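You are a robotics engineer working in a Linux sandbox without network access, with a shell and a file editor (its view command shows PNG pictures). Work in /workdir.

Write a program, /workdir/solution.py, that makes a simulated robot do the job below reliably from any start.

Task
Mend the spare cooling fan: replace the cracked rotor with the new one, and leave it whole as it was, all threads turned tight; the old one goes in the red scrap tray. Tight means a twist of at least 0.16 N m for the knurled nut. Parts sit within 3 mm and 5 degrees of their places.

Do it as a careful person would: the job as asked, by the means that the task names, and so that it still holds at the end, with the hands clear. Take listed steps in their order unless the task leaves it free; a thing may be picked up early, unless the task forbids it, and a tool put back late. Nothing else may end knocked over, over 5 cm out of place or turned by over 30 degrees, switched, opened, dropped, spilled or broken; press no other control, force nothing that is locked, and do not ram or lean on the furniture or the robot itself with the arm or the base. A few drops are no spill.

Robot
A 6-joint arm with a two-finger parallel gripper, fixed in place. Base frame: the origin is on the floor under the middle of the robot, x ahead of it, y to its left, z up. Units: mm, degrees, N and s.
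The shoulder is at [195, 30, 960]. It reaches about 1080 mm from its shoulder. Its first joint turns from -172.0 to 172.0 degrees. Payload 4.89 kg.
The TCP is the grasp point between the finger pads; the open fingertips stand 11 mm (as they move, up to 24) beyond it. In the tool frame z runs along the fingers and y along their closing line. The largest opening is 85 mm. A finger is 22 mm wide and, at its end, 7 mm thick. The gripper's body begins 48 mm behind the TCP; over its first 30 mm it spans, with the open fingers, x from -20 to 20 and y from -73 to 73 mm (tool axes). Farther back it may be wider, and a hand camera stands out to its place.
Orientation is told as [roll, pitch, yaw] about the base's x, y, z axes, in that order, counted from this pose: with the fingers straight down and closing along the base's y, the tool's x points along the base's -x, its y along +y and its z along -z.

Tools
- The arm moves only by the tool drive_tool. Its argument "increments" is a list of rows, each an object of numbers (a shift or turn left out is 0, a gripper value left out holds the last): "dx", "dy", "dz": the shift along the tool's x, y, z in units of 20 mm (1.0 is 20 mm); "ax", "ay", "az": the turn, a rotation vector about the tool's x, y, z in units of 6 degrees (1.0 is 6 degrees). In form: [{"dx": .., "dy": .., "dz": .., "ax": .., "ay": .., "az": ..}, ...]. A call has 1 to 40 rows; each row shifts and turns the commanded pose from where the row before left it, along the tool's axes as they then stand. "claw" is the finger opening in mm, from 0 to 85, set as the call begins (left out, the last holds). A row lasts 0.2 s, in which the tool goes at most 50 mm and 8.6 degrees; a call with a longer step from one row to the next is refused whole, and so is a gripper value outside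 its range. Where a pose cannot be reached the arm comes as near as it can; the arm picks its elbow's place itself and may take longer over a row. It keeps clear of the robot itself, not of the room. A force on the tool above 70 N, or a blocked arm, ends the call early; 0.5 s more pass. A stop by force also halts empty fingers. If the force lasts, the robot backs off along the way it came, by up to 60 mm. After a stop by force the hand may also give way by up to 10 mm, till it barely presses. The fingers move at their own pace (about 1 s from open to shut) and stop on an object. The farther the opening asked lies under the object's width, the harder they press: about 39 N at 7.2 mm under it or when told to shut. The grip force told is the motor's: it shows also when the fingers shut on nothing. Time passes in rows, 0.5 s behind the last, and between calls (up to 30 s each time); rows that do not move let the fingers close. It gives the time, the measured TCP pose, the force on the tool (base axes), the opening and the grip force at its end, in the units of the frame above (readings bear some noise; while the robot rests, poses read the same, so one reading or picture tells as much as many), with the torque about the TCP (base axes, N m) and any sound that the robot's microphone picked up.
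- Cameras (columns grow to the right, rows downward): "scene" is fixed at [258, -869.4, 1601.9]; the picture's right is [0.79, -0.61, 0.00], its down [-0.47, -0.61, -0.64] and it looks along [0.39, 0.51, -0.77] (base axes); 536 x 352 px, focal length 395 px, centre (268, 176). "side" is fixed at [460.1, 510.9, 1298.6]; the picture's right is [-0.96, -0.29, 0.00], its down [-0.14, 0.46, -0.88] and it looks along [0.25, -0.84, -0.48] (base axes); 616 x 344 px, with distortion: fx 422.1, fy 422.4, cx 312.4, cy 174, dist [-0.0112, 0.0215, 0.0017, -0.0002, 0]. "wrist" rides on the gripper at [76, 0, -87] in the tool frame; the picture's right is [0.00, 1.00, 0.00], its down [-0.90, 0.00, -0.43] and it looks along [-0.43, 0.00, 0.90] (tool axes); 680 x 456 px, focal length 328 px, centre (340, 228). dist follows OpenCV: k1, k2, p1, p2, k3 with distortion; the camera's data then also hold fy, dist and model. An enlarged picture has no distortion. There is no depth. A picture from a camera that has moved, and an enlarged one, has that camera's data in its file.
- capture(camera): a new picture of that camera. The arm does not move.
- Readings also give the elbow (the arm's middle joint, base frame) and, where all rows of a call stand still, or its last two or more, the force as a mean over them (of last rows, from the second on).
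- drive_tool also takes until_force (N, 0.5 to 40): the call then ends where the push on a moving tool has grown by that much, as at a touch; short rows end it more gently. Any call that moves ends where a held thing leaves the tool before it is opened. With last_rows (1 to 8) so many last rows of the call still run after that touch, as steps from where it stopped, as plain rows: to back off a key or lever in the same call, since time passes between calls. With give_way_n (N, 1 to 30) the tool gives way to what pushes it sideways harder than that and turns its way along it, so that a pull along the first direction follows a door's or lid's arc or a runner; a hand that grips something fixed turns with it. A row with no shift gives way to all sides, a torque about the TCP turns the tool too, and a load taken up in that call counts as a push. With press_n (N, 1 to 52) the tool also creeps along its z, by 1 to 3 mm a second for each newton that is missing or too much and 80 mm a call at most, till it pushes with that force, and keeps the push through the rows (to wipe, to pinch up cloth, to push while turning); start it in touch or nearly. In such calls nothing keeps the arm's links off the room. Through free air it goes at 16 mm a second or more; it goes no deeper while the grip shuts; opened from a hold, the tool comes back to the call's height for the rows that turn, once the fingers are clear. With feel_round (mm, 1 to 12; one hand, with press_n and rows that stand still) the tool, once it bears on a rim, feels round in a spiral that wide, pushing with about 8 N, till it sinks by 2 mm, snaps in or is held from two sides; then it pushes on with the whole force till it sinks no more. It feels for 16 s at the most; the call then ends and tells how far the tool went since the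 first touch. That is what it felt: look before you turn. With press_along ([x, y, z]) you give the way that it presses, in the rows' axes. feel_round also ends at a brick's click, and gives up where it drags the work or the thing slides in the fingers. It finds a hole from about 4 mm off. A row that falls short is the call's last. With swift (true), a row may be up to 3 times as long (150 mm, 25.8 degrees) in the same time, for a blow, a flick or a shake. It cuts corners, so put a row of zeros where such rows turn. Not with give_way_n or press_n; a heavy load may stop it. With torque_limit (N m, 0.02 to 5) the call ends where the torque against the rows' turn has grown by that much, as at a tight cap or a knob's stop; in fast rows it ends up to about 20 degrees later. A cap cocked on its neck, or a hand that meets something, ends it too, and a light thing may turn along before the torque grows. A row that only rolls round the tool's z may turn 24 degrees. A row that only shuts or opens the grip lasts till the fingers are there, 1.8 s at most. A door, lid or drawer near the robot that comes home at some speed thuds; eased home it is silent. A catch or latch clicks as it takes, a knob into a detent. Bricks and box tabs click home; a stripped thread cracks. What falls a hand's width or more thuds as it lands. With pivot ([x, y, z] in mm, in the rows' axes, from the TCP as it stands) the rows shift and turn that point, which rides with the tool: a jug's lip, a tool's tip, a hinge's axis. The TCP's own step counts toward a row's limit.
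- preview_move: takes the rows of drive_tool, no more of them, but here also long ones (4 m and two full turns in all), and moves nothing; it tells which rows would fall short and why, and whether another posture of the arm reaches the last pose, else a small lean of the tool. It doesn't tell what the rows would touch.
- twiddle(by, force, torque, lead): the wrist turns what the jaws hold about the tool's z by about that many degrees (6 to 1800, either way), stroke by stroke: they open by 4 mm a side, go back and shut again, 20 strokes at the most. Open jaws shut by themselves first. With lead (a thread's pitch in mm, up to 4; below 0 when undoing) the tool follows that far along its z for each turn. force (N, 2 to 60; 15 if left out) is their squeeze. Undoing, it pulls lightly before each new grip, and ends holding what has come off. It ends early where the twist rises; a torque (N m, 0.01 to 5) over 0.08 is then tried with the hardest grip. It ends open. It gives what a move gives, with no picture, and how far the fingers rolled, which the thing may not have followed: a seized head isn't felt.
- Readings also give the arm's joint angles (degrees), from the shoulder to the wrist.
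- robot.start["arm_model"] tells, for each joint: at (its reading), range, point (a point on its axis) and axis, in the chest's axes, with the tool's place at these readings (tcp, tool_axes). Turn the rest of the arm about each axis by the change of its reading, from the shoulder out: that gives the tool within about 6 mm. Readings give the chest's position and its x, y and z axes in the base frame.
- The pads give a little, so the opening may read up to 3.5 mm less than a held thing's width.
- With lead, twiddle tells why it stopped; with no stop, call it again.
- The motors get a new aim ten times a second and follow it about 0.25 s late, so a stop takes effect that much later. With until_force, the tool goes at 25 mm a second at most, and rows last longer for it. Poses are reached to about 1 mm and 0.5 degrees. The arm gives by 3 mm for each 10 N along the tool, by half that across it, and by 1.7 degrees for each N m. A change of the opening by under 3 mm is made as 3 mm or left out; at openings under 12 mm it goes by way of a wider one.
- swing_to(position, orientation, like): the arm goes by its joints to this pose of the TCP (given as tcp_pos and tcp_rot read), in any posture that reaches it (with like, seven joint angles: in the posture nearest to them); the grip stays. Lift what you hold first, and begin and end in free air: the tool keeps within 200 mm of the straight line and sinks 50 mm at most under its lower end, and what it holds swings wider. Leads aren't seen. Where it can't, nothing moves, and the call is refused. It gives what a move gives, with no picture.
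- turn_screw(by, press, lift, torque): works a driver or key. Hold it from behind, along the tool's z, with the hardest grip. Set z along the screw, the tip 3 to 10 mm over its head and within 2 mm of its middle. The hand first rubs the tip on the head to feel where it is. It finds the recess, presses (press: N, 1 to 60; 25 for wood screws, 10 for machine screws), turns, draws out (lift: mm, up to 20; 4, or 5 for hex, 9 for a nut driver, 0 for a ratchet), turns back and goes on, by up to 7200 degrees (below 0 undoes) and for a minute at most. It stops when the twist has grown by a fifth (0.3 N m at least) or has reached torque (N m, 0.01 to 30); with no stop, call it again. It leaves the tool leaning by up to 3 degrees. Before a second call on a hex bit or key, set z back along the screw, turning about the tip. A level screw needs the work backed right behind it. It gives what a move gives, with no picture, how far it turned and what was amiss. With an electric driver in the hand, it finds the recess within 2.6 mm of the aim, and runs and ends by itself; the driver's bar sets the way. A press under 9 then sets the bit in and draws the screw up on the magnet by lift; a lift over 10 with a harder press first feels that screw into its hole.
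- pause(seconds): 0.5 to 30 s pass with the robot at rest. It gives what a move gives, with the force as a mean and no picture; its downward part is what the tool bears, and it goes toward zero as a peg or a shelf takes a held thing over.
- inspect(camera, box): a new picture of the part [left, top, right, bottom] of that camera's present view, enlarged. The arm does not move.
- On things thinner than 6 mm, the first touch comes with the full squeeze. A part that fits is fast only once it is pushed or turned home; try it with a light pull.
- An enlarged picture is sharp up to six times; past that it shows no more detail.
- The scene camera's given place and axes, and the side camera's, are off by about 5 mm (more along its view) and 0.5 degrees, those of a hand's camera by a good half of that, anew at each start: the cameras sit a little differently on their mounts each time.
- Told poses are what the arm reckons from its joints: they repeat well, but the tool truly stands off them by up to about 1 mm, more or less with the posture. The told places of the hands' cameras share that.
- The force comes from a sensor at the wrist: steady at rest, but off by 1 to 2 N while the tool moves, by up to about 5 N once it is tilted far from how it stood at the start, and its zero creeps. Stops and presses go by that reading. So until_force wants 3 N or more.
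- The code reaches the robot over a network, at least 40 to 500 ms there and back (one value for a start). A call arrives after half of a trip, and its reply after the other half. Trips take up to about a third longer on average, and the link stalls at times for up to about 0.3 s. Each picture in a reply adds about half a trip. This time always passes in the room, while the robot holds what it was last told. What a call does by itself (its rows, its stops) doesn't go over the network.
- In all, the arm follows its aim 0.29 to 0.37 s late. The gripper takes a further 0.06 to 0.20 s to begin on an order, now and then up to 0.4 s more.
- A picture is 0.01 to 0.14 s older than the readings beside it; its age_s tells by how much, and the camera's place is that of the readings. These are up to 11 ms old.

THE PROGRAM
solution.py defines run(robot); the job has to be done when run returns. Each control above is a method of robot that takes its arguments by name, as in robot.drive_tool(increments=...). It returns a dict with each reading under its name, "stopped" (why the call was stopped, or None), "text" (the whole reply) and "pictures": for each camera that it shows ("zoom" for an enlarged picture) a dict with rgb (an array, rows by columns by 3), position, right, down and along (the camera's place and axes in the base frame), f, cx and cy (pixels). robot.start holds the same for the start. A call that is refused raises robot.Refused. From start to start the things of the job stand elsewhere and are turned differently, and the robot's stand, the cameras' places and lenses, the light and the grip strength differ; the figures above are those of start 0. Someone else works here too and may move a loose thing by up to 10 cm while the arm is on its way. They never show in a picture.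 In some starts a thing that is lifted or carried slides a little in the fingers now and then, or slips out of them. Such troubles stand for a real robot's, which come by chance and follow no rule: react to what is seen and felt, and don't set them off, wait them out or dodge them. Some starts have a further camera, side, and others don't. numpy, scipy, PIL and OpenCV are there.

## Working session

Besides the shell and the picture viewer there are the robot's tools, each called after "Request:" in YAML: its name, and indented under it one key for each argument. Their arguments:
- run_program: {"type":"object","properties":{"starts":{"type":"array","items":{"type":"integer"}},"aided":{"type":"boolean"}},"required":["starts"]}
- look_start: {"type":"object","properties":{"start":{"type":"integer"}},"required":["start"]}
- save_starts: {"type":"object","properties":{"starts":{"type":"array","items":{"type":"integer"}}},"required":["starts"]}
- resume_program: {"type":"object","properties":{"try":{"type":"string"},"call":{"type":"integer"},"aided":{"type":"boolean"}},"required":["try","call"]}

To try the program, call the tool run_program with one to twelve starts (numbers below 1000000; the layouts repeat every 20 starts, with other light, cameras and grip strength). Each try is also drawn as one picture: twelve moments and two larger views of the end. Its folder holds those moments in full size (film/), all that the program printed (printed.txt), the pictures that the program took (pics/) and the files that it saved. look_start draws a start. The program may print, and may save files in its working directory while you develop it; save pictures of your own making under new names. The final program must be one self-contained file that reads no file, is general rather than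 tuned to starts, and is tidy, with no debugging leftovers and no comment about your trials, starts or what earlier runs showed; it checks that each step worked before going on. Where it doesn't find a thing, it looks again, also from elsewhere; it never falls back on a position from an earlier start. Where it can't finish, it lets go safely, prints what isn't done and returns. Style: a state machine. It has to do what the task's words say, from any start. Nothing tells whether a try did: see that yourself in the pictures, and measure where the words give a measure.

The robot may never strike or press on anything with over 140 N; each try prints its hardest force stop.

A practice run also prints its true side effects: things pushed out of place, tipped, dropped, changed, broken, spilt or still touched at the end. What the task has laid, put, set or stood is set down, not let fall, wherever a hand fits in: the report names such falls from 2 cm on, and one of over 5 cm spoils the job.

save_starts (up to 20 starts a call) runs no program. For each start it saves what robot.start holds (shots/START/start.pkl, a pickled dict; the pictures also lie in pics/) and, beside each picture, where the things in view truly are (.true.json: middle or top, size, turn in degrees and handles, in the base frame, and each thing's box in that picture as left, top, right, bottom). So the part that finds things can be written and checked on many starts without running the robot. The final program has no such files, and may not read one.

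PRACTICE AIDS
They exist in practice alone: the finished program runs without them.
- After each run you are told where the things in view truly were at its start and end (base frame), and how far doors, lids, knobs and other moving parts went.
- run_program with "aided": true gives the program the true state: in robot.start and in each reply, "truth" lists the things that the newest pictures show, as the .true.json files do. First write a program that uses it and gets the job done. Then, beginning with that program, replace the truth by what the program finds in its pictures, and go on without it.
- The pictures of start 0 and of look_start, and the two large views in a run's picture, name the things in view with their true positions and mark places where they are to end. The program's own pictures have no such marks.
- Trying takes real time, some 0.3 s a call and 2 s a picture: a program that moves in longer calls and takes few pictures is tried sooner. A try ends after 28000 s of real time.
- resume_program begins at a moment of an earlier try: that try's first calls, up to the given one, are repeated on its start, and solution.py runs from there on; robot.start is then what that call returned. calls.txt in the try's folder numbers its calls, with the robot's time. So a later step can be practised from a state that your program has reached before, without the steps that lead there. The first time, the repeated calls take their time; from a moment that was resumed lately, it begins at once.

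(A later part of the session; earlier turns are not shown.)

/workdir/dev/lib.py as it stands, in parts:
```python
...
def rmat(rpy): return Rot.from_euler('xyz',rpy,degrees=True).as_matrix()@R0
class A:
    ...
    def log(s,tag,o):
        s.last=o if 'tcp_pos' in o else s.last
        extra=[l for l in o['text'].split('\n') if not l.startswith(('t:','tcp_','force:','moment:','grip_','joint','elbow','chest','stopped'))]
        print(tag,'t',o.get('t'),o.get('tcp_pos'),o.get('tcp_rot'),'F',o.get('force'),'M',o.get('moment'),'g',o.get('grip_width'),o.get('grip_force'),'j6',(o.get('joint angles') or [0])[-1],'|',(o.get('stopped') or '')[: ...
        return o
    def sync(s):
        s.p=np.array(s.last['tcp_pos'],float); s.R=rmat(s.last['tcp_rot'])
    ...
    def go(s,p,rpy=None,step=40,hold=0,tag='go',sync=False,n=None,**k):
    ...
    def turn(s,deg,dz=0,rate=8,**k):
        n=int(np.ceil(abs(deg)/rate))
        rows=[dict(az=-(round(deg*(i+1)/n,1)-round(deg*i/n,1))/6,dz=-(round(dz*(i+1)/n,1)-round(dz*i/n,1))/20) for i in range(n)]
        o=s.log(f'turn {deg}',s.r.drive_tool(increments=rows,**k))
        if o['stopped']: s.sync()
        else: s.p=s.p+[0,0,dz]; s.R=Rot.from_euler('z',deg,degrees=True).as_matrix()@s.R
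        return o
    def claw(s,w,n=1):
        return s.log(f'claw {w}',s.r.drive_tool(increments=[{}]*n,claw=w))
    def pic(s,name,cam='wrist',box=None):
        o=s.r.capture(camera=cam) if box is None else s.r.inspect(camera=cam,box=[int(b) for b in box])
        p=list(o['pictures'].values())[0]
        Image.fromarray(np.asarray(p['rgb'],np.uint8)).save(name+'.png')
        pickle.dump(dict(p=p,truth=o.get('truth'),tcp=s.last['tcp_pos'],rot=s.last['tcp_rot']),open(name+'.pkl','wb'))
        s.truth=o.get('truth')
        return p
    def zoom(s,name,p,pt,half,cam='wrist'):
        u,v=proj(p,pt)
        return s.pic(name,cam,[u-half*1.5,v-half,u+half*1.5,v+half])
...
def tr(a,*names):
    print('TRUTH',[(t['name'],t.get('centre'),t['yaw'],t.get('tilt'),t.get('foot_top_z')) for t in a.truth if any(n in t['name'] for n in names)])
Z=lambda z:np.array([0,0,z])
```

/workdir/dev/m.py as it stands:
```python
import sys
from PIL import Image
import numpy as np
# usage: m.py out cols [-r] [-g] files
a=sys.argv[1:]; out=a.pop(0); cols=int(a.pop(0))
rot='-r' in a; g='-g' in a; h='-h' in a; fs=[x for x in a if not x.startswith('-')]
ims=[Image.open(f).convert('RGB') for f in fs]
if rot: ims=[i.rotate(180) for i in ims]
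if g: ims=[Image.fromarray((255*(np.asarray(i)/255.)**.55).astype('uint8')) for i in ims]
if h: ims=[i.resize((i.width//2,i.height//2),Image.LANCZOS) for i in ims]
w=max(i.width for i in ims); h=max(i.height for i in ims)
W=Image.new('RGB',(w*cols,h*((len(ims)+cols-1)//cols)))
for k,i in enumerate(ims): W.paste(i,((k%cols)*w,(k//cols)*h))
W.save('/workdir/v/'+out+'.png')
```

Request:
resume_program:
  try: "004_start0"
  call: 77
  aided: true

```text
start 0: the program ran to its end; ended at 296 s after 112 calls; force stops 0; side effects: fn rotor is still touched; picture: runs/007_start0/film.png
truly, at the start (base frame, mm): new rotor middle [666.0, -43.0, 757.0], turned -70.0 degrees; wire guard middle [770.0, -310.0, 808.0], turned -90.0 degrees; knurled nut middle [754.0, -310.0, 795.0], turned -90.0 degrees; retaining cap middle [888.0, -310.0, 809.0], turned -90.0 degrees; retaining cap middle [687.0, -194.0, 809.0], turned -90.0 degrees; retaining cap middle [687.0, -426.0, 809.0], turned -90.0 degrees; cracked rotor middle [754.0, -310.0, 771.0], turned -90.0 degrees; red scrap tray top [754.0, -630.0, 744.0], turned -90.0 degrees
truly, at the end (base frame, mm): new rotor middle [754.0, -310.0, 822.0], turned -68.0 degrees; wire guard middle [495.0, -479.0, 758.0], turned -90.0 degrees; knurled nut middle [425.0, -210.0, 747.0], turned 9.0 degrees; retaining cap middle [495.0, -249.0, 754.0], turned -90.0 degrees; retaining cap middle [556.0, -209.0, 754.0], turned -30.0 degrees; retaining cap middle [554.0, -289.0, 754.0], turned -150.0 degrees; cracked rotor middle [755.0, -628.0, 761.0], turned -90.0 degrees; red scrap tray top [754.0, -630.0, 744.0], turned -90.0 degrees; leaflet middle [1035.0, -273.0, 873.0], turned -92.0 degrees; red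 scrap tray middle [754.0, -630.0, 755.0], turned -90.0 degrees
754.0, -309.0, 846.0], -90.0, 0, [829.0, 863.0])]
go [ 750.7 -626.7  875. ] t 265.7 [750.5, -626.3, 874.4] [0.1, -12.0, -44.9] F [0.4, -0.1, -2.6] M [0.0, 0.08, -0.01] g 38.0 38.3 j6 -5.8 |  
go [ 750.7 -626.7  800. ] t 266.9 [750.9, -626.5, 798.9] [0.1, -12.1, -44.9] F [0.4, 0.5, -2.9] M [-0.06, 0.05, -0.02] g 38.0 38.8 j6 -5.8 |  
go [ 750.7 -626.7  780. ] t 269.0 [751.3, -626.9, 789.5] [0.1, -12.1, -44.9] F [0.3, 0.0, -2.2] M [0.02, 0.04, 0.01] g 38.0 38.9 j6 -5.8 | stopped in row 8: the force on the tool changed by as much as was asked; the commanded pose now lies on the row's line, as far along as the tool got 
claw 55 t 270.4 [751.4, -626.9, 789.6] [0.1, -12.1, -44.9] F [0.3, -0.2, 0.3] M [0.04, 0.05, 0.0] g 55.6 0.0 j6 -5.8 |  ['mean force: [0.3, -0.03, -0.18]']
go [ 750.7 -626.7  900. ] t 271.7 [751.0, -626.7, 899.9] [0.1, -12.0, -44.9] F [0.2, 0.1, -0.1] M [-0.01, 0.02, -0.01] g 55.6 0.1 j6 -5.8 |  
TRUTH [('cracked rotor', [755.0, -628.0, 761.0], -90.0, 0, [744.0, 778.0])]
go [ 754.  -310.8  900. ] t 275.2 [754.0, -311.2, 900.6] [0.1, 0.0, 0.0] F [0.2, -1.0, -0.3] M [0.17, 0.04, 0.0] g 55.6 0.1 j6 -34.3 |  
go [ 754.  -310.8  850. ] t 277.5 [754.8, -311.0, 850.7] [0.1, 0.0, 0.0] F [0.2, -0.2, -0.3] M [0.05, 0.04, 0.0] g 55.6 0.0 j6 -34.3 |  
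go [ 774.  -310.8  850. ] t 280.1 [774.5, -311.2, 850.2] [-0.2, -40.0, -0.1] F [-0.2, 0.6, 1.0] M [-0.1, 0.05, -0.09] g 55.6 0.1 j6 -33.7 |  
go [ 754.  -310.8  880. ] t 283.2 [754.4, -311.1, 880.6] [-0.1, -0.3, -0.1] F [0.3, -0.5, -0.7] M [0.08, 0.06, -0.01] g 55.6 0.1 j6 -34.2 |  
go [666.  -43.5 880. ] t 285.6 [666.3, -43.6, 880.2] [-0.1, -0.1, -0.1] F [0.0, -0.4, 0.0] M [0.08, 0.0, 0.0] g 55.6 0.1 j6 -16.7 |  
go [666.  -43.5 785. ] t 287.7 [666.8, -44.3, 785.1] [0.1, 0.0, -0.1] F [0.5, -0.3, -0.2] M [0.04, 0.09, 0.02] g 55.6 0.0 j6 -16.8 |  
claw 20 t 289.2 [666.6, -44.0, 785.1] [0.1, 0.0, -0.2] F [0.6, -0.9, 0.1] M [0.08, 0.07, -0.01] g 35.3 39.2 j6 -16.7 |  ['mean force: [0.44, -0.21, 0.33]']
go [666.  -43.5 875. ] t 291.2 [666.2, -43.9, 875.3] [0.1, 0.0, -0.1] F [0.4, 0.1, -2.6] M [0.0, 0.07, 0.0] g 35.3 38.6 j6 -16.8 |  
go [ 754.  -310.8  875. ] t 294.3 [754.2, -311.4, 875.0] [0.1, 0.0, -0.2] F [0.3, -0.5, -2.9] M [0.09, 0.05, 0.0] g 35.3 39.1 j6 -34.2 |  
go [ 754.  -310.8  850. ] t 296.0 [754.4, -311.2, 850.5] [0.1, 0.0, -0.1] F [0.3, -0.3, -2.9] M [0.06, 0.04, 0.01] g 35.3 39.1 j6 -34.2 |  ['mean force: [0.41, -0.36, -3.16]']
TRUTH [('new rotor', [665.0, -42.0, 847.0], -68.0, 0, [830.0, 864.0])]
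```

```bash
cd /workdir/runs/007_start0; grep -v "^\[{" printed.txt | grep -v "^claw 42\|^turn -\|^[0-9]" | cut -c1-200 | sed -n '26,58p'; python3 ../../dev/m.py a 2 -g spinz.png pnutz.png old1z.png tray.png empty1.png empty1z.png empty2z.png sidez.png; tail -3 calls.txt
```

```text
go [ 754.  -310.8  820.2] t 175.1 [754.1, -311.7, 820.4] [0.1, 0.2, 129.9] F [0.5, -5.6, -0.9] M [0.23, -0.01, -0.01] g 29.6 38.4 j6 -164.2 |  
claw 15 t 182.1 [753.9, -311.0, 820.5] [0.1, 0.0, -170.0] F [0.5, -2.4, 0.0] M [0.09, 0.03, 0.01] g 29.6 38.9 j6 135.8 |  ['mean force: [0.46, -1.53, -0.39]']
turn 300 t 190.4 [753.8, -311.3, 821.6] [0.2, 0.0, 130.1] F [-2.1, -2.8, -0.3] M [0.01, 0.01, -0.01] g 29.6 38.7 j6 -164.3 |  
go [ 754.  -310.8  824.5] t 191.9 [753.8, -311.3, 821.6] [0.2, 0.0, 130.1] F [-1.4, -3.9, -5.6] M [0.01, -0.07, 0.0] g 29.6 39.0 j6 -164.4 |  ['mean force: [-0.98, -3.88, -5.73]']
TRUTH [('knurled nut', [754.0, -310.0, 803.0], -102.0, 0, [796.0, 810.0])]
go [ 754.  -310.8  821.5] t 193.2 [753.8, -311.3, 821.6] [0.1, 0.0, 130.1] F [-2.4, -2.8, -0.3] M [0.05, -0.03, 0.0] g 29.6 39.1 j6 -164.4 |  
claw 15 t 199.7 [754.0, -310.9, 821.9] [0.0, 0.1, -170.2] F [0.5, 1.0, -0.2] M [0.08, 0.04, 0.0] g 27.5 39.0 j6 135.9 |  ['mean force: [0.44, 0.28, -0.34]']
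turn 300 t 208.1 [753.7, -311.4, 823.2] [0.2, 0.2, 130.1] F [-2.5, -3.6, -0.4] M [0.13, 0.03, -0.02] g 27.5 38.9 j6 -164.3 |  
go [ 754.  -310.8  825.7] t 209.6 [753.7, -311.4, 823.2] [0.2, 0.2, 130.1] F [-1.8, -4.2, -4.4] M [0.13, -0.01, -0.03] g 27.5 39.6 j6 -164.4 |  ['mean force: [-1.71, -4.22, -4.3]']
TRUTH [('knurled nut', [754.0, -310.0, 804.0], -162.0, 0, [797.0, 811.0])]
go [ 754.  -310.8  822.7] t 210.8 [753.7, -311.4, 823.2] [0.2, 0.2, 130.1] F [-2.8, -3.5, -0.4] M [0.12, -0.01, -0.03] g 27.5 38.5 j6 -164.4 |  
claw 15 t 217.4 [754.2, -310.9, 822.8] [0.1, 0.0, -170.2] F [0.9, -1.8, 0.7] M [0.1, 0.08, -0.01] g 29.6 38.4 j6 136.0 |  ['mean force: [0.74, -1.38, 0.17]']
turn 300 t 225.8 [754.2, -311.3, 823.7] [0.0, -0.1, 130.1] F [0.1, -0.6, -0.7] M [0.05, 0.06, -0.01] g 29.6 38.7 j6 -164.4 |  
go [ 754.  -310.8  827. ] t 227.3 [754.3, -311.3, 826.2] [0.0, -0.1, 130.0] F [0.2, -0.4, -0.8] M [0.07, 0.04, 0.01] g 29.6 38.3 j6 -164.3 |  ['mean force: [0.2, -0.58, -0.88]']
TRUTH [('knurled nut', [754.0, -310.0, 807.0], 138.0, 0, [800.0, 814.0])]
go [ 754.  -310.8  850. ] t 228.9 [753.6, -310.8, 850.0] [0.0, -0.1, 130.0] F [1.0, -0.6, -1.4] M [0.09, 0.15, 0.01] g 29.6 39.0 j6 -164.3 |  
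go [ 754.  -310.8  850. ] t 233.4 [753.9, -310.8, 849.5] [0.0, -0.1, 0.1] F [-0.2, -0.6, -0.5] M [0.1, -0.01, 0.01] g 29.6 38.9 j6 -34.3 |  
TRUTH [('knurled nut', [755.0, -310.0, 831.0], 8.0, 0, [824.0, 838.0]), ('cracked rotor', [754.0, -310.0, 771.0], -90.0, 0, [754.0, 788.0])]
go [ 424.  -210.8  860. ] t 236.6 [423.8, -210.3, 859.6] [0.0, -0.1, 0.1] F [0.1, -0.8, -0.9] M [0.13, 0.04, 0.01] g 29.6 38.9 j6 -48.8 |  
go [ 424.  -210.8  775. ] t 238.0 [424.2, -210.6, 775.1] [0.0, -0.1, 0.1] F [0.1, -0.6, -1.1] M [0.08, 0.03, 0.0] g 29.6 38.5 j6 -48.8 |  
go [ 424.  -210.8  760. ] t 240.0 [423.9, -210.6, 766.0] [0.0, -0.1, 0.1] F [0.5, -0.4, 0.2] M [0.07, 0.04, 0.02] g 29.6 38.5 j6 -48.8 | stopped in row 7: the force on the tool changed by as much as w
claw 50 t 241.4 [423.9, -210.6, 766.0] [0.0, -0.1, 0.1] F [0.3, -0.6, 0.0] M [0.09, 0.05, 0.0] g 49.6 0.0 j6 -48.8 |  ['mean force: [0.3, -0.57, 0.02]']
go [ 424.  -210.8  810. ] t 242.5 [423.9, -210.3, 810.1] [-0.1, -0.1, 0.1] F [0.8, 0.0, -0.4] M [0.03, 0.12, 0.01] g 49.6 0.0 j6 -48.8 |  
go [ 424.  -210.8  860. ] t 244.3 [423.9, -210.4, 860.2] [-0.1, -0.1, 0.1] F [0.0, -0.2, -0.2] M [0.06, 0.01, -0.01] g 49.6 0.0 j6 -48.8 |  
go [ 754.  -310.8  860. ] t 246.8 [754.2, -310.1, 860.0] [0.0, 0.1, 0.2] F [0.8, -0.1, -0.4] M [0.03, 0.11, 0.02] g 55.6 0.1 j6 -34.4 |  
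go [ 750.7 -307.5  860. ] t 250.0 [750.5, -307.8, 859.8] [0.1, -12.1, -44.9] F [1.0, -0.1, -0.3] M [0.01, 0.14, -0.02] g 55.6 0.0 j6 11.2 |  
go [ 750.7 -307.5  800. ] t 251.6 [751.0, -308.2, 799.8] [0.1, -12.1, -44.9] F [0.6, 0.1, -0.1] M [0.0, 0.08, -0.01] g 55.6 0.0 j6 11.2 |  
claw 20 t 253.1 [750.9, -308.2, 799.8] [0.1, -12.1, -44.9] F [0.3, -0.6, 0.1] M [0.06, 0.09, -0.01] g 38.0 38.6 j6 11.2 |  ['mean force: [0.4, -0.27, 0.1]']
go [ 750.7 -307.5  803. ] t 255.3 [750.7, -308.1, 801.5] [0.0, -12.1, -44.9] F [-1.0, -1.5, -3.4] M [-0.09, 0.15, -0.03] g 38.0 38.9 j6 11.2 |  ['mean force: [-0.96, -1.56, -3.46]']
go [ 750.7 -307.5  806. ] t 256.8 [751.1, -307.9, 804.4] [0.1, -12.1, -44.9] F [0.1, -0.3, -2.8] M [0.01, 0.11, -0.01] g 38.0 38.7 j6 11.2 |  ['mean force: [-0.02, -0.61, -2.87]']
go [ 750.7 -307.5  809. ] t 258.3 [751.0, -308.1, 807.9] [0.1, -12.1, -44.9] F [0.1, -0.5, -3.3] M [0.04, 0.03, 0.0] g 38.0 38.6 j6 11.2 |  ['mean force: [0.23, -0.8, -3.08]']
go [ 750.7 -307.5  812. ] t 259.8 [751.1, -307.9, 810.7] [0.0, -12.1, -44.9] F [-0.8, -2.3, -3.6] M [-0.06, 0.08, -0.03] g 38.0 39.1 j6 11.2 |  ['mean force: [-0.19, -1.84, -3.38]']
go [ 750.7 -307.5  850. ] t 262.2 [750.5, -307.6, 849.8] [0.1, -12.1, -44.9] F [0.6, -0.1, -2.6] M [0.04, 0.1, -0.02] g 38.0 38.6 j6 11.2 |  
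187 291.6 s inspect
188 294.3 s drive_tool
189 296.0 s drive_tool
```

View /workdir/v/a.png

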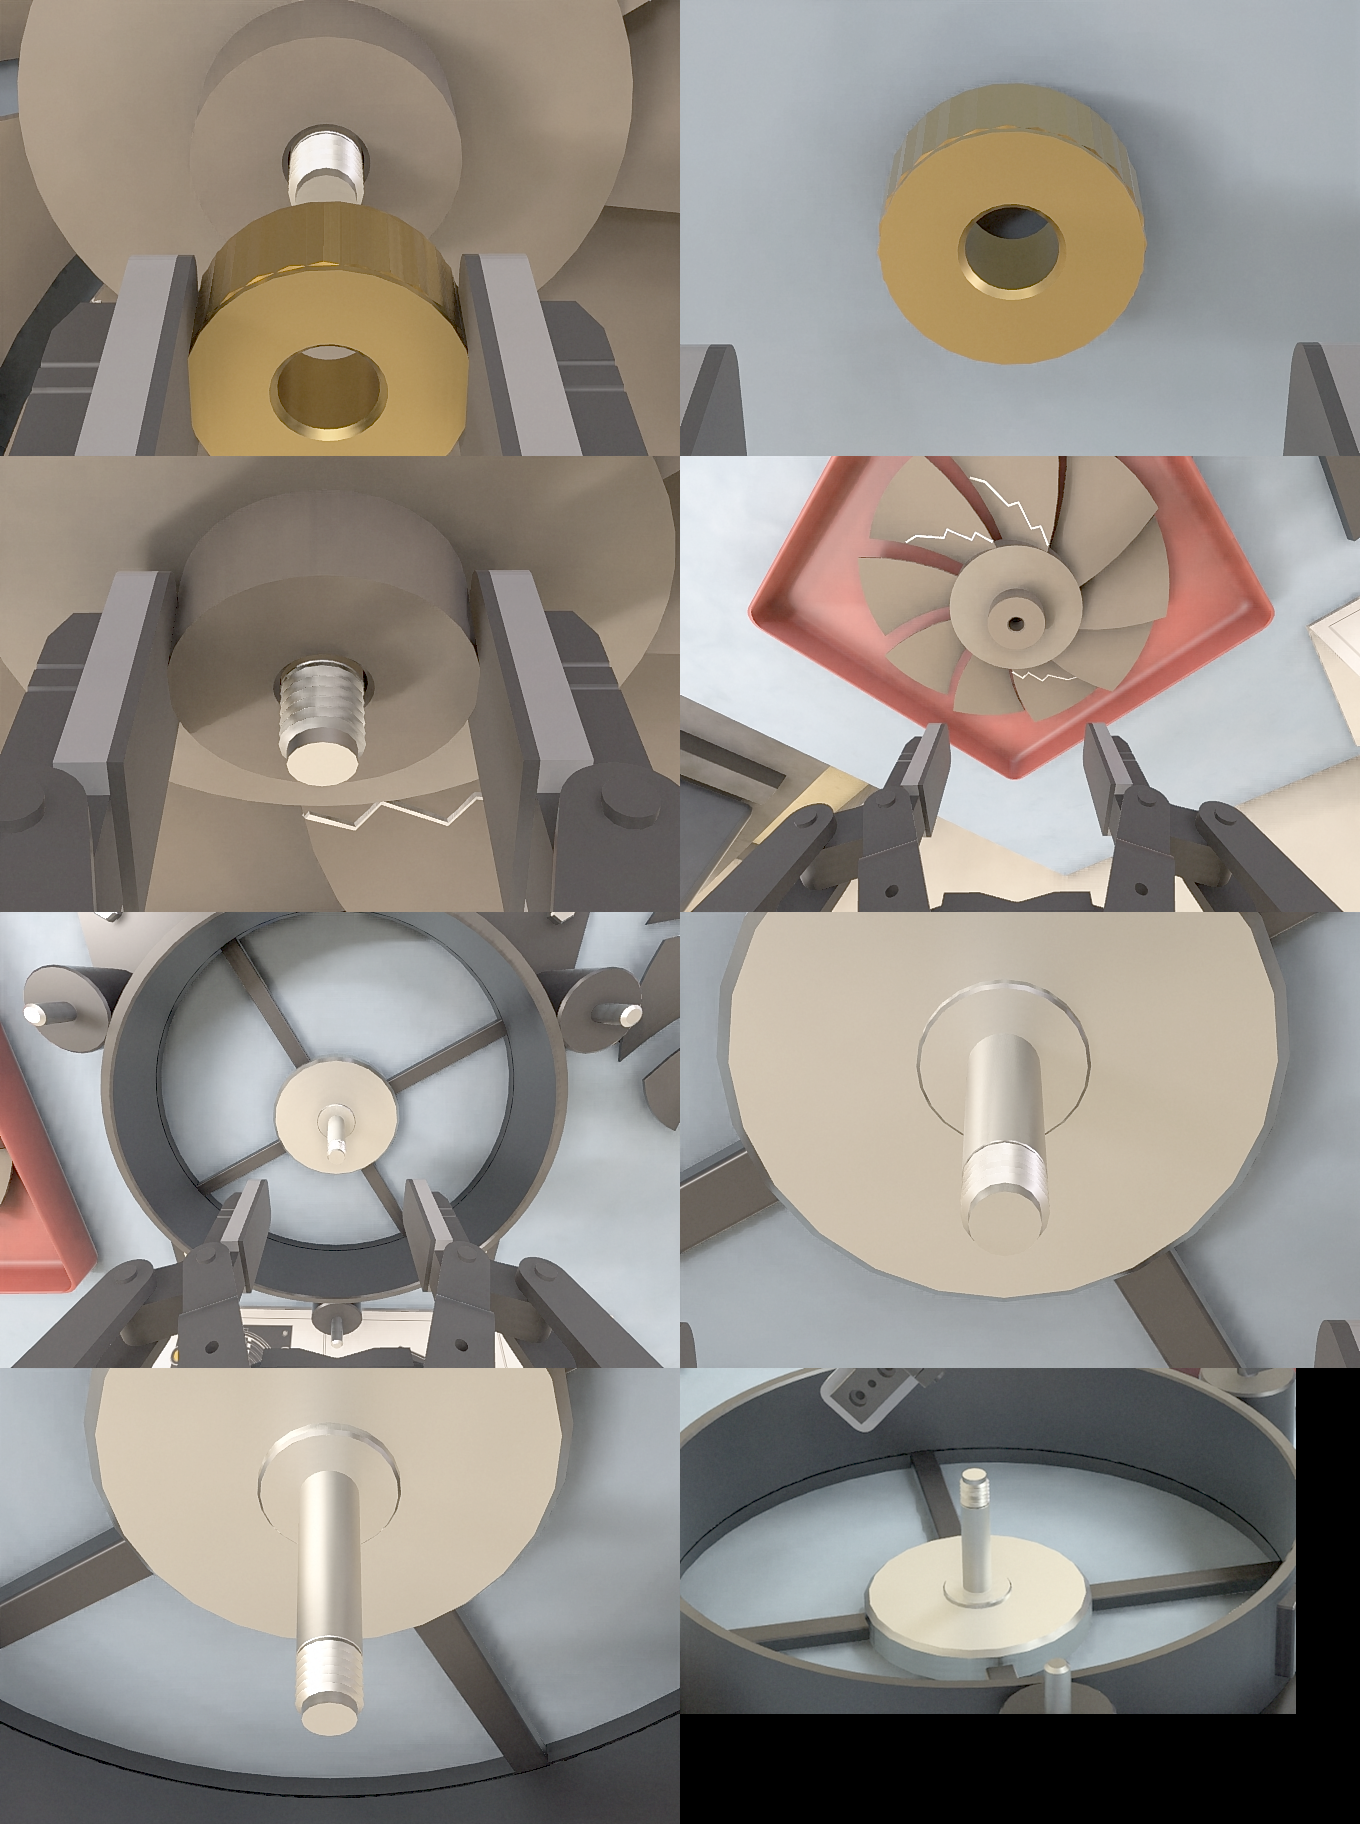

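```bash
cd /workdir; cat > dev/e5.py <<'EOF'
def run(robot):
    a=A(robot)
    C=np.array([754.,-310.8,0]); C0=np.array([754.,-310,0])
    a.p=C+Z(850); a.R=rmat([0,0,0])
    for off in (3,2,1.5,1,0):
        c=C+[0,off,0]
        a.go(c+Z(850))
        o=a.go(c+Z(835),step=2,until_force=4)
        a.go(c+Z(850),step=5)
    o=a.go(C+Z(790),step=3,until_force=6)
    a.claw(55); p=a.pic('on'); tr(a,'new')
    N=np.array([424,-210.8,0])
    a.go(C+Z(860)); a.go(N+Z(860),claw=50); a.go(N+Z(766),step=15); a.claw(15)
    a.go(N+Z(850)); a.go(C+Z(850)); a.turn(130,rate=15)
    for off in (3,2,1.5,1,0):
        c=C+[0,off,0]
        a.go(c+Z(832))
        o=a.go(c+Z(815),step=1,until_force=4)
        if off: a.go(c+Z(832),step=5)
    a.go(a.p-Z(2),hold=3); a.pic('t'); tr(a,'nut')
    for k in range(10):
        o=a.turn(-300,-1.2-k%2*.1,torque_limit=.12)
        a.pic('t'); tr(a,'nut')
        if o['stopped']: break
        if k==0: a.go(a.p+Z(5),hold=3); a.go(a.p-Z(3),hold=3)
        a.claw(42); a.turn(300,rate=20); a.claw(15)
    a.log('pause',robot.pause(seconds=.5))
    print(o['text'])
    a.pic('t'); tr(a,'nut','new')
EOF
cat dev/lib.py dev/e5.py > solution.py
```

```text
(no output)
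```

Request:
resume_program:
  try: "007_start0"
  call: 189
  aided: true

```text
start 0: the program ran to its end; ended at 477 s after 82 calls; force stops 0; side effects: fn nut is still touched; picture: runs/008_start0/film.png
truly, at the start (base frame, mm): new rotor middle [666.0, -43.0, 757.0], turned -70.0 degrees; wire guard middle [770.0, -310.0, 808.0], turned -90.0 degrees; knurled nut middle [754.0, -310.0, 795.0], turned -90.0 degrees; retaining cap middle [888.0, -310.0, 809.0], turned -90.0 degrees; retaining cap middle [687.0, -194.0, 809.0], turned -90.0 degrees; retaining cap middle [687.0, -426.0, 809.0], turned -90.0 degrees; cracked rotor middle [754.0, -310.0, 771.0], turned -90.0 degrees; red scrap tray top [754.0, -630.0, 744.0], turned -90.0 degrees
truly, at the end (base frame, mm): new rotor middle [754.0, -310.0, 771.0], turned -68.0 degrees; wire guard middle [495.0, -479.0, 758.0], turned -90.0 degrees; knurled nut middle [754.0, -310.0, 795.0], turned 176.0 degrees; retaining cap middle [495.0, -249.0, 754.0], turned -90.0 degrees; retaining cap middle [556.0, -209.0, 754.0], turned -30.0 degrees; retaining cap middle [554.0, -289.0, 754.0], turned -150.0 degrees; cracked rotor middle [755.0, -628.0, 761.0], turned -90.0 degrees; red scrap tray top [754.0, -630.0, 744.0], turned -90.0 degrees; leaflet middle [1035.0, -273.0, 873.0], turned -92.0 degrees; red scrap tray middle [754.0, -630.0, 755.0], turned -90.0 degrees
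] [0.1, -0.1, 130.0] F [-1.8, -1.8, -0.4] M [-0.02, 0.09, 0.04] g 27.5 38.6 j6 -164.3 |  ['mean force: [-1.04, -1.14, -0.3]']
turn -300 t 450.3 [754.2, -310.7, 816.1] [0.0, 0.2, -169.9] F [-2.9, 1.5, 0.5] M [-0.04, 0.1, 0.04] g 27.5 38.6 j6 135.5 |  
TRUTH [('knurled nut', [754.0, -310.0, 797.0], 168.0, 0, [790.0, 804.0])]
claw 42 t 452.2 [754.2, -310.6, 816.2] [0.0, 0.2, -169.9] F [0.7, -0.3, 0.3] M [0.04, 0.1, 0.02] g 42.0 0.0 j6 135.6 |  ['mean force: [0.55, -0.16, 0.11]']
turn 300 t 455.9 [754.6, -310.6, 815.9] [0.0, -0.2, 130.0] F [0.1, -0.6, -0.2] M [0.1, 0.02, -0.01] g 42.0 0.0 j6 -164.2 |  
claw 15 t 457.5 [754.0, -311.2, 816.0] [0.2, -0.2, 129.9] F [-2.3, -2.1, 0.5] M [0.05, 0.05, 0.0] g 29.6 39.2 j6 -164.2 |  ['mean force: [-1.53, -1.63, 0.45]']
turn -300 t 465.8 [753.7, -311.0, 814.8] [0.2, 0.1, -169.7] F [-2.6, 0.5, -0.3] M [0.09, 0.09, 0.03] g 29.6 38.5 j6 135.4 |  
TRUTH [('knurled nut', [754.0, -310.0, 796.0], -132.0, 0, [789.0, 803.0])]
claw 42 t 467.5 [754.5, -311.2, 815.0] [0.2, 0.1, -170.2] F [0.6, -0.5, -0.3] M [0.09, 0.08, 0.0] g 41.6 0.1 j6 135.9 |  ['mean force: [-0.34, -0.17, -0.13]']
turn 300 t 471.2 [754.5, -311.1, 815.0] [-0.1, 0.0, 129.9] F [0.2, -0.6, 0.1] M [0.1, 0.05, 0.0] g 41.6 0.0 j6 -164.2 |  
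claw 15 t 472.7 [753.8, -311.6, 815.2] [0.0, 0.0, 129.9] F [-2.2, -2.1, 0.2] M [0.03, 0.06, -0.01] g 29.6 38.4 j6 -164.2 |  ['mean force: [-1.31, -1.56, 0.23]']
turn -300 t 475.1 [753.3, -311.3, 815.0] [0.1, 0.1, 71.5] F [0.0, 0.0, -0.3] M [0.08, 0.05, -0.05] g 28.8 38.8 j6 -105.8 | stopped in row 10: the torque grew by the amount asked; the commanded pose is now the measured one 
TRUTH [('knurled nut', [754.0, -310.0, 795.0], 176.0, 0, [788.0, 802.0])]
pause t 476.6 [753.3, -311.3, 815.0] [0.2, 0.1, 71.6] F [1.7, 0.7, -0.3] M [0.09, 0.2, -0.06] g 28.8 38.8 j6 -105.9 |  ['mean force: [1.04, 0.55, -0.15]']
t: 475.1
tcp_pos: [753.3, -311.3, 815.0]
tcp_rot: [0.1, 0.1, 71.5]
force: [0.0, 0.0, -0.3]
moment: [0.08, 0.05, -0.05]
grip_width: 28.8
grip_force: 38.8
joint angles: [-34.3, 46.6, 0.0, 73.3, 119.8, 90.2, -105.8]
elbow: [319.1, -167.8, 1252.0]
joints allow a turn about the tool's z of: [280.0, -70.0]
chest position: [0.1, -0.1, 960.1]
chest axes: [[1.0, 0.0, 0.0], [0.0, 1.0, 0.0], [0.0, 0.0, 1.0]]
stopped in row 10: the torque grew by the amount asked; the commanded pose is now the measured one
TRUTH [('new rotor', [754.0, -310.0, 771.0], -68.0, 0, [754.0, 788.0]), ('knurled nut', [754.0, -310.0, 795.0], 176.0, 0, [788.0, 802.0])]
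```

```bash
cd /workdir/runs/008_start0; grep -v "^\[{" printed.txt | grep -v "^claw 42\|^turn 3\|^[0-9]\| 850. \] t\| 832. \] t" | cut -c1-180 | head -32;  tail -3 calls.txt
```

```text
go [ 754.  -307.8  835. ] t 298.7 [754.5, -308.3, 844.0] [0.1, 0.0, -0.1] F [0.1, -0.1, -2.9] M [0.02, 0.03, 0.01] g 35.3 38.7 j6 -34.0 | stopped in row 6: the force on the tool ch
go [ 754.  -308.8  835. ] t 302.8 [754.3, -310.5, 841.9] [0.0, 0.1, -0.1] F [0.7, -1.9, -3.6] M [-0.05, 0.06, 0.01] g 35.3 39.3 j6 -34.1 | stopped in row 7: the force on the tool c
go [ 754.  -309.3  835. ] t 307.1 [754.3, -310.3, 836.0] [-0.1, 0.2, -0.1] F [-0.2, -2.8, -1.8] M [-0.06, 0.14, 0.02] g 35.3 38.3 j6 -34.0 |  
go [ 754.  -309.8  835. ] t 311.7 [754.5, -310.5, 835.1] [0.1, 0.0, -0.1] F [0.8, -0.7, -2.7] M [0.03, 0.13, 0.0] g 35.3 38.9 j6 -34.1 |  
go [ 754.  -310.8  835. ] t 316.3 [754.2, -311.4, 835.2] [0.1, 0.0, -0.1] F [0.0, -0.4, -2.6] M [0.07, 0.01, 0.0] g 35.3 39.2 j6 -34.2 |  
go [ 754.  -310.8  790. ] t 322.2 [754.5, -311.1, 799.0] [0.1, 0.0, -0.1] F [0.5, 0.0, -2.3] M [0.02, 0.07, 0.02] g 35.3 39.2 j6 -34.2 | stopped in row 20: the force on the tool ch
claw 55 t 323.5 [754.6, -311.0, 799.0] [0.1, 0.0, -0.1] F [0.3, 0.0, 0.0] M [0.01, 0.08, 0.01] g 54.8 0.0 j6 -34.2 |  ['mean force: [0.17, -0.12, -0.41]']
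TRUTH [('new rotor', [754.0, -310.0, 771.0], -68.0, 0, [754.0, 788.0])]
go [ 754.  -310.8  860. ] t 324.9 [754.8, -311.1, 859.6] [0.1, 0.0, -0.1] F [0.2, 0.3, -1.1] M [-0.02, 0.04, 0.0] g 54.8 0.0 j6 -34.2 |  
go [ 424.  -210.8  860. ] t 327.6 [423.9, -211.0, 859.1] [0.1, -0.1, -0.1] F [0.6, -0.5, -0.5] M [0.07, 0.08, 0.0] g 49.6 0.1 j6 -48.6 |  
go [ 424.  -210.8  766. ] t 329.8 [424.2, -211.1, 766.0] [0.1, 0.1, -0.1] F [0.9, -1.2, -0.6] M [0.16, 0.11, 0.01] g 49.6 0.1 j6 -48.6 |  
claw 15 t 331.3 [424.1, -211.1, 765.8] [0.1, 0.0, -0.1] F [0.6, -0.7, 0.2] M [0.1, 0.12, 0.02] g 29.6 38.8 j6 -48.6 |  ['mean force: [0.62, -0.71, 0.08]']
turn 130 t 337.7 [754.5, -311.0, 849.3] [0.1, -0.1, 130.1] F [0.5, -0.1, -0.7] M [0.02, 0.08, 0.01] g 29.6 38.8 j6 -164.3 |  
go [ 754.  -307.8  815. ] t 341.4 [754.4, -308.1, 824.5] [0.1, -0.1, 129.9] F [0.6, -0.6, 0.5] M [0.07, 0.07, 0.02] g 29.6 39.1 j6 -164.0 | stopped in row 11: the force on the tool
go [ 754.  -308.8  815. ] t 346.3 [754.8, -309.2, 824.6] [0.1, -0.1, 129.9] F [0.2, -0.6, -0.1] M [0.08, 0.03, 0.02] g 29.6 38.6 j6 -164.0 | stopped in row 11: the force on the too
go [ 754.  -309.3  815. ] t 350.9 [753.8, -310.9, 824.1] [0.3, 0.0, 129.9] F [-0.3, -0.8, -1.8] M [0.02, 0.04, 0.0] g 29.2 38.3 j6 -164.1 | stopped in row 10: the force on the tool
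go [ 754.  -309.8  815. ] t 355.9 [753.4, -310.9, 823.4] [0.0, 0.0, 129.9] F [-1.8, -2.6, -0.2] M [-0.04, 0.11, 0.02] g 29.2 38.0 j6 -164.3 | stopped in row 11: the force on the to
go [ 754.  -310.8  815. ] t 360.5 [754.5, -312.2, 823.7] [-0.1, -0.1, 129.9] F [0.0, -1.0, -0.1] M [0.01, 0.11, 0.01] g 27.9 39.1 j6 -164.3 | stopped in row 10: the force on the to
go [ 754.  -310.8  821.7] t 362.1 [754.6, -312.1, 823.7] [0.0, 0.0, 130.0] F [-2.5, -2.0, 3.9] M [-0.01, 0.16, 0.03] g 27.9 38.7 j6 -164.3 |  ['mean force: [-2.4, -2.08, 3.53]']
TRUTH [('knurled nut', [754.0, -310.0, 804.0], 153.0, 0, [797.0, 811.0])]
turn -300 t 370.7 [754.5, -310.8, 822.6] [0.2, 0.3, -169.8] F [-1.1, -0.2, 4.1] M [-0.01, 0.1, 0.03] g 27.5 39.1 j6 135.5 |  
TRUTH [('knurled nut', [754.0, -310.0, 803.0], -147.0, 0, [796.0, 810.0])]
go [ 754.  -310.8  825.5] t 372.6 [754.5, -310.8, 822.6] [0.2, 0.2, -169.8] F [0.0, -0.3, -8.4] M [-0.02, 0.03, 0.02] g 27.5 38.5 j6 135.5 |  ['mean force: [0.52, -0.66, -7.0]']
go [ 754.  -310.8  822.5] t 374.1 [754.5, -310.8, 822.6] [0.2, 0.2, -169.8] F [-0.5, 0.3, -0.6] M [0.0, 0.03, 0.03] g 27.5 39.0 j6 135.5 |  ['mean force: [-0.87, 0.6, -1.72]']
claw 15 t 380.5 [754.1, -311.6, 822.5] [0.2, -0.1, 130.0] F [-2.0, -1.6, 0.1] M [-0.02, 0.12, 0.0] g 29.6 39.2 j6 -164.3 |  ['mean force: [-1.1, -1.09, 0.02]']
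turn -300 t 389.2 [754.0, -310.9, 821.2] [0.2, 0.1, -170.0] F [-3.1, 1.7, 0.0] M [-0.06, 0.04, 0.03] g 29.6 38.9 j6 135.7 |  
TRUTH [('knurled nut', [754.0, -310.0, 802.0], -87.0, 0, [795.0, 809.0])]
claw 15 t 395.9 [754.2, -311.9, 821.6] [0.0, -0.1, 130.0] F [-2.1, -1.8, -0.4] M [0.0, 0.09, 0.0] g 29.6 38.3 j6 -164.3 |  ['mean force: [-1.32, -1.04, -0.26]']
turn -300 t 404.3 [752.3, -311.4, 820.7] [0.1, -0.2, -170.2] F [-8.5, -0.6, 1.1] M [-0.11, 0.2, 0.03] g 27.5 38.8 j6 135.9 |  
TRUTH [('knurled nut', [754.0, -310.0, 801.0], -13.0, 0, [793.0, 808.0])]
claw 15 t 411.4 [754.0, -311.9, 820.5] [0.1, 0.0, 130.1] F [-2.3, -1.7, -0.7] M [0.0, 0.08, 0.0] g 29.6 38.4 j6 -164.4 |  ['mean force: [-1.47, -1.26, -0.51]']
turn -300 t 419.7 [754.1, -310.9, 819.3] [0.2, 0.3, -169.9] F [-0.4, -1.0, 1.8] M [0.1, 0.05, 0.04] g 29.6 38.8 j6 135.6 |  
269 475.3 s capture
270 476.6 s pause
271 476.7 s capture
```

```bash
cd /workdir; cat > dev/e6.py <<'EOF'
def run(robot):
    a=A(robot)
    C=np.array([754.,-310.,0])
    for i in range(20):
        o=robot.drive_tool(increments=[dict(az=3/6),{},{}])
        print('T',o['tcp_rot'][2],o['moment'][2],o['mean force'],o['grip_width'],o.get('heard'))
        if o['moment'][2]>.33: break
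    a.last=o; a.sync()
    a.claw(55); a.go(C+Z(885)); a.pic('t'); tr(a,'nut')
    G=C+[-275,-170,0]
    a.go(G+Z(885),[0,0,0]); a.go(G+Z(787.5),step=15); a.claw(20)
    a.go(G+Z(885),step=15); a.go(C+Z(885)); a.go(C+Z(862))
    p=a.pic('g'); a.zoom('g1',p,C+[-67,116,812],40); a.zoom('g2',p,C+[-67,-116,812],40)
    for off in (3,2,1,0):
        c=C+[0,off,0]
        a.go(c+Z(862))
        o=a.go(c+Z(830),step=2,until_force=5)
        if off: a.go(c+Z(862),step=5)
    a.claw(55); a.go(C+Z(880)); a.pic('t'); tr(a,'guard')
    caps=[(C+[-67,-116,0],60,C+[-200,20,0]),(C+[134,0,0],0,C+[-260,60,0]),(C+[-67,116,0],-60,C+[-200,100,0])]
    for i,(c0,yaw,park) in enumerate(caps):
        a.go(park+Z(880),[0,0,0],claw=40); a.go(park+Z(778),step=15); a.claw(10)
        a.go(park+Z(880)); a.go(c0+Z(880),[0,0,yaw])
        for off in ((3,2,1,0) if i==0 else (0,)):
            c=c0+[0,off,0]
            a.go(c+Z(862))
            o=a.go(c+Z(828),step=2,until_force=4)
            if off: a.go(c+Z(862),step=5)
        for k in range(8 if i==0 else 2): a.go(a.p-Z(1.2 if i==0 else 4),hold=3)
        a.go(c+Z(832)); a.claw(45); a.go(c+Z(880)); a.pic('t')
    tr(a,'cap')
EOF
cat dev/lib.py dev/e6.py > solution.py
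```

```text
(no output)
```

Request:
resume_program:
  try: "008_start0"
  call: 270
  aided: true

```text
start 0: the program crashed; ended at 509 s after 23 calls; force stops 0; side effects: fn guard is still touched; picture: runs/009_start0/film.png
truly, at the start (base frame, mm): new rotor middle [666.0, -43.0, 757.0], turned -70.0 degrees; wire guard middle [770.0, -310.0, 808.0], turned -90.0 degrees; knurled nut middle [754.0, -310.0, 795.0], turned -90.0 degrees; retaining cap middle [888.0, -310.0, 809.0], turned -90.0 degrees; retaining cap middle [687.0, -194.0, 809.0], turned -90.0 degrees; retaining cap middle [687.0, -426.0, 809.0], turned -90.0 degrees; cracked rotor middle [754.0, -310.0, 771.0], turned -90.0 degrees; red scrap tray top [754.0, -630.0, 744.0], turned -90.0 degrees
truly, at the end (base frame, mm): new rotor middle [754.0, -310.0, 771.0], turned -68.0 degrees; wire guard middle [773.0, -309.0, 832.0], turned -90.0 degrees; knurled nut middle [754.0, -310.0, 795.0], turned 151.0 degrees; retaining cap middle [495.0, -249.0, 754.0], turned -90.0 degrees; retaining cap middle [556.0, -209.0, 754.0], turned -30.0 degrees; retaining cap middle [554.0, -289.0, 754.0], turned -150.0 degrees; cracked rotor middle [755.0, -628.0, 761.0], turned -90.0 degrees; red scrap tray top [754.0, -630.0, 744.0], turned -90.0 degrees; leaflet middle [1035.0, -273.0, 873.0], turned -92.0 degrees; red scrap tray middle [754.0, -630.0, 755.0], turned -90.0 degrees
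.5 None
T 48.0 0.26 [-0.11, -0.43, 0.24] 27.5 None
T 45.2 0.29 [0.01, -0.72, 0.42] 27.5 None
T 42.0 0.29 [0.1, -0.63, -0.31] 27.5 None
T 39.2 0.24 [0.14, -0.69, -0.1] 27.5 None
T 36.7 0.65 [0.79, -0.38, -0.09] 27.9 None
claw 55 t 494.0 [753.2, -311.3, 814.9] [0.1, 0.0, 35.7] F [0.3, -0.8, 0.0] M [0.12, 0.06, 0.0] g 55.2 0.0 j6 -70.0 |  ['mean force: [0.57, -0.62, -0.11]']
go [ 754. -310.  885.] t 495.2 [754.4, -309.8, 884.3] [0.1, 0.0, 35.7] F [0.5, -1.2, -0.4] M [0.18, 0.08, -0.01] g 55.2 0.1 j6 -69.9 |  
TRUTH [('knurled nut', [754.0, -310.0, 795.0], 151.0, 0, [788.0, 802.0])]
go [ 479. -480.  885.] t 498.0 [476.1, -474.7, 885.4] [0.0, 0.0, -1.2] F [1.0, -0.4, -0.4] M [0.07, 0.16, 0.0] g 55.2 0.1 j6 -59.8 |  
go [ 479.  -480.   787.5] t 500.1 [475.9, -475.3, 787.9] [0.0, 0.2, -1.2] F [0.3, -0.4, 0.0] M [0.07, 0.06, 0.01] g 55.2 0.2 j6 -59.8 |  
claw 20 t 501.7 [475.8, -475.2, 788.2] [0.0, 0.2, -1.2] F [0.1, -0.6, 0.5] M [0.03, 0.06, 0.03] g 39.9 38.8 j6 -59.8 |  ['mean force: [0.04, -0.61, 0.64]']
go [ 479. -480.  885.] t 503.8 [475.9, -474.9, 885.0] [-0.1, 0.1, -1.2] F [0.2, 0.0, -2.5] M [0.02, 0.06, 0.01] g 39.9 39.1 j6 -59.8 |  
go [ 754. -310.  885.] t 507.2 [754.3, -311.2, 885.1] [-0.1, 0.1, -1.2] F [0.4, -0.5, -2.1] M [0.09, 0.09, 0.0] g 39.9 39.2 j6 -33.0 |  
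go [ 754. -310.  862.] t 509.0 [754.3, -310.0, 861.6] [-0.2, 0.1, -1.2] F [0.2, -0.5, -2.0] M [0.09, 0.06, 0.01] g 39.9 38.2 j6 -33.0 |  
Traceback (most recent call last):
  File "solution.py", line 79, in run
    p=a.pic('g'); a.zoom('g1',p,C+[-67,116,812],40); a.zoom('g2',p,C+[-67,-116,812],40)
                  ~~~~~~^^^^^^^^^^^^^^^^^^^^^^^^^^^
  File "solution.py", line 58, in zoom
    return s.pic(name,cam,[u-half*1.5,v-half,u+half*1.5,v+half])
           ~~~~~^^^^^^^^^^^^^^^^^^^^^^^^^^^^^^^^^^^^^^^^^^^^^^^^
  File "solution.py", line 50, in pic
    o=s.r.capture(camera=cam) if box is None else s.r.inspect(camera=cam,box=[int(b) for b in box])
                                                  ~~~~~~~~~~~^^^^^^^^^^^^^^^^^^^^^^^^^^^^^^^^^^^^^^
Refused: 699 is not a number from 0 to 680
```

```bash
cd /workdir/runs/009_start0; grep -v "^\[{" printed.txt | grep -v "^[0-9]\| 862. \] t\| 88[05].\] t\| 862.\] t" | sed 's/stopped in row.*got//' | cut -c1-200 | head -40; python3 ../../dev/m.py a 2 -g g.png g1.png
```

```text
T 68.8 0.04 [0.36, -0.7, -0.28] 27.5 None
T 65.7 0.05 [0.2, -0.59, 0.28] 27.5 None
T 62.7 0.06 [0.18, -0.43, 0.22] 27.5 None
T 59.8 0.11 [0.52, -0.3, -0.36] 27.5 None
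T 57.1 0.13 [0.14, -0.23, 0.18] 27.5 None
T 54.1 0.17 [-0.12, -1.0, -0.23] 27.5 None
T 51.0 0.19 [0.52, -0.66, -0.07] 27.5 None
T 48.0 0.26 [-0.11, -0.43, 0.24] 27.5 None
T 45.2 0.29 [0.01, -0.72, 0.42] 27.5 None
T 42.0 0.29 [0.1, -0.63, -0.31] 27.5 None
T 39.2 0.24 [0.14, -0.69, -0.1] 27.5 None
T 36.7 0.65 [0.79, -0.38, -0.09] 27.9 None
claw 55 t 494.0 [753.2, -311.3, 814.9] [0.1, 0.0, 35.7] F [0.3, -0.8, 0.0] M [0.12, 0.06, 0.0] g 55.2 0.0 j6 -70.0 |  ['mean force: [0.57, -0.62, -0.11]']
TRUTH [('knurled nut', [754.0, -310.0, 795.0], 151.0, 0, [788.0, 802.0])]
go [ 479.  -480.   787.5] t 500.1 [475.9, -475.3, 787.9] [0.0, 0.2, -1.2] F [0.3, -0.4, 0.0] M [0.07, 0.06, 0.01] g 55.2 0.2 j6 -59.8 |  
claw 20 t 501.7 [475.8, -475.2, 788.2] [0.0, 0.2, -1.2] F [0.1, -0.6, 0.5] M [0.03, 0.06, 0.03] g 39.9 38.8 j6 -59.8 |  ['mean force: [0.04, -0.61, 0.64]']
Traceback (most recent call last):
  File "solution.py", line 79, in run
    p=a.pic('g'); a.zoom('g1',p,C+[-67,116,812],40); a.zoom('g2',p,C+[-67,-116,812],40)
                  ~~~~~~^^^^^^^^^^^^^^^^^^^^^^^^^^^
  File "solution.py", line 58, in zoom
    return s.pic(name,cam,[u-half*1.5,v-half,u+half*1.5,v+half])
           ~~~~~^^^^^^^^^^^^^^^^^^^^^^^^^^^^^^^^^^^^^^^^^^^^^^^^
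  File "solution.py", line 50, in pic
    o=s.r.capture(camera=cam) if box is None else s.r.inspect(camera=cam,box=[int(b) for b in box])
                                                  ~~~~~~~~~~~^^^^^^^^^^^^^^^^^^^^^^^^^^^^^^^^^^^^^^
Refused: 699 is not a number from 0 to 680Traceback (most recent call last):
  File "/workdir/runs/009_start0/../../dev/m.py", line 7, in <module>
    ims=[Image.open(f).convert('RGB') for f in fs]
         ~~~~~~~~~~^^^
    fp = builtins.open(filename, "rb")
FileNotFoundError: [Errno 2] No such file or directory: 'g1.png'
```

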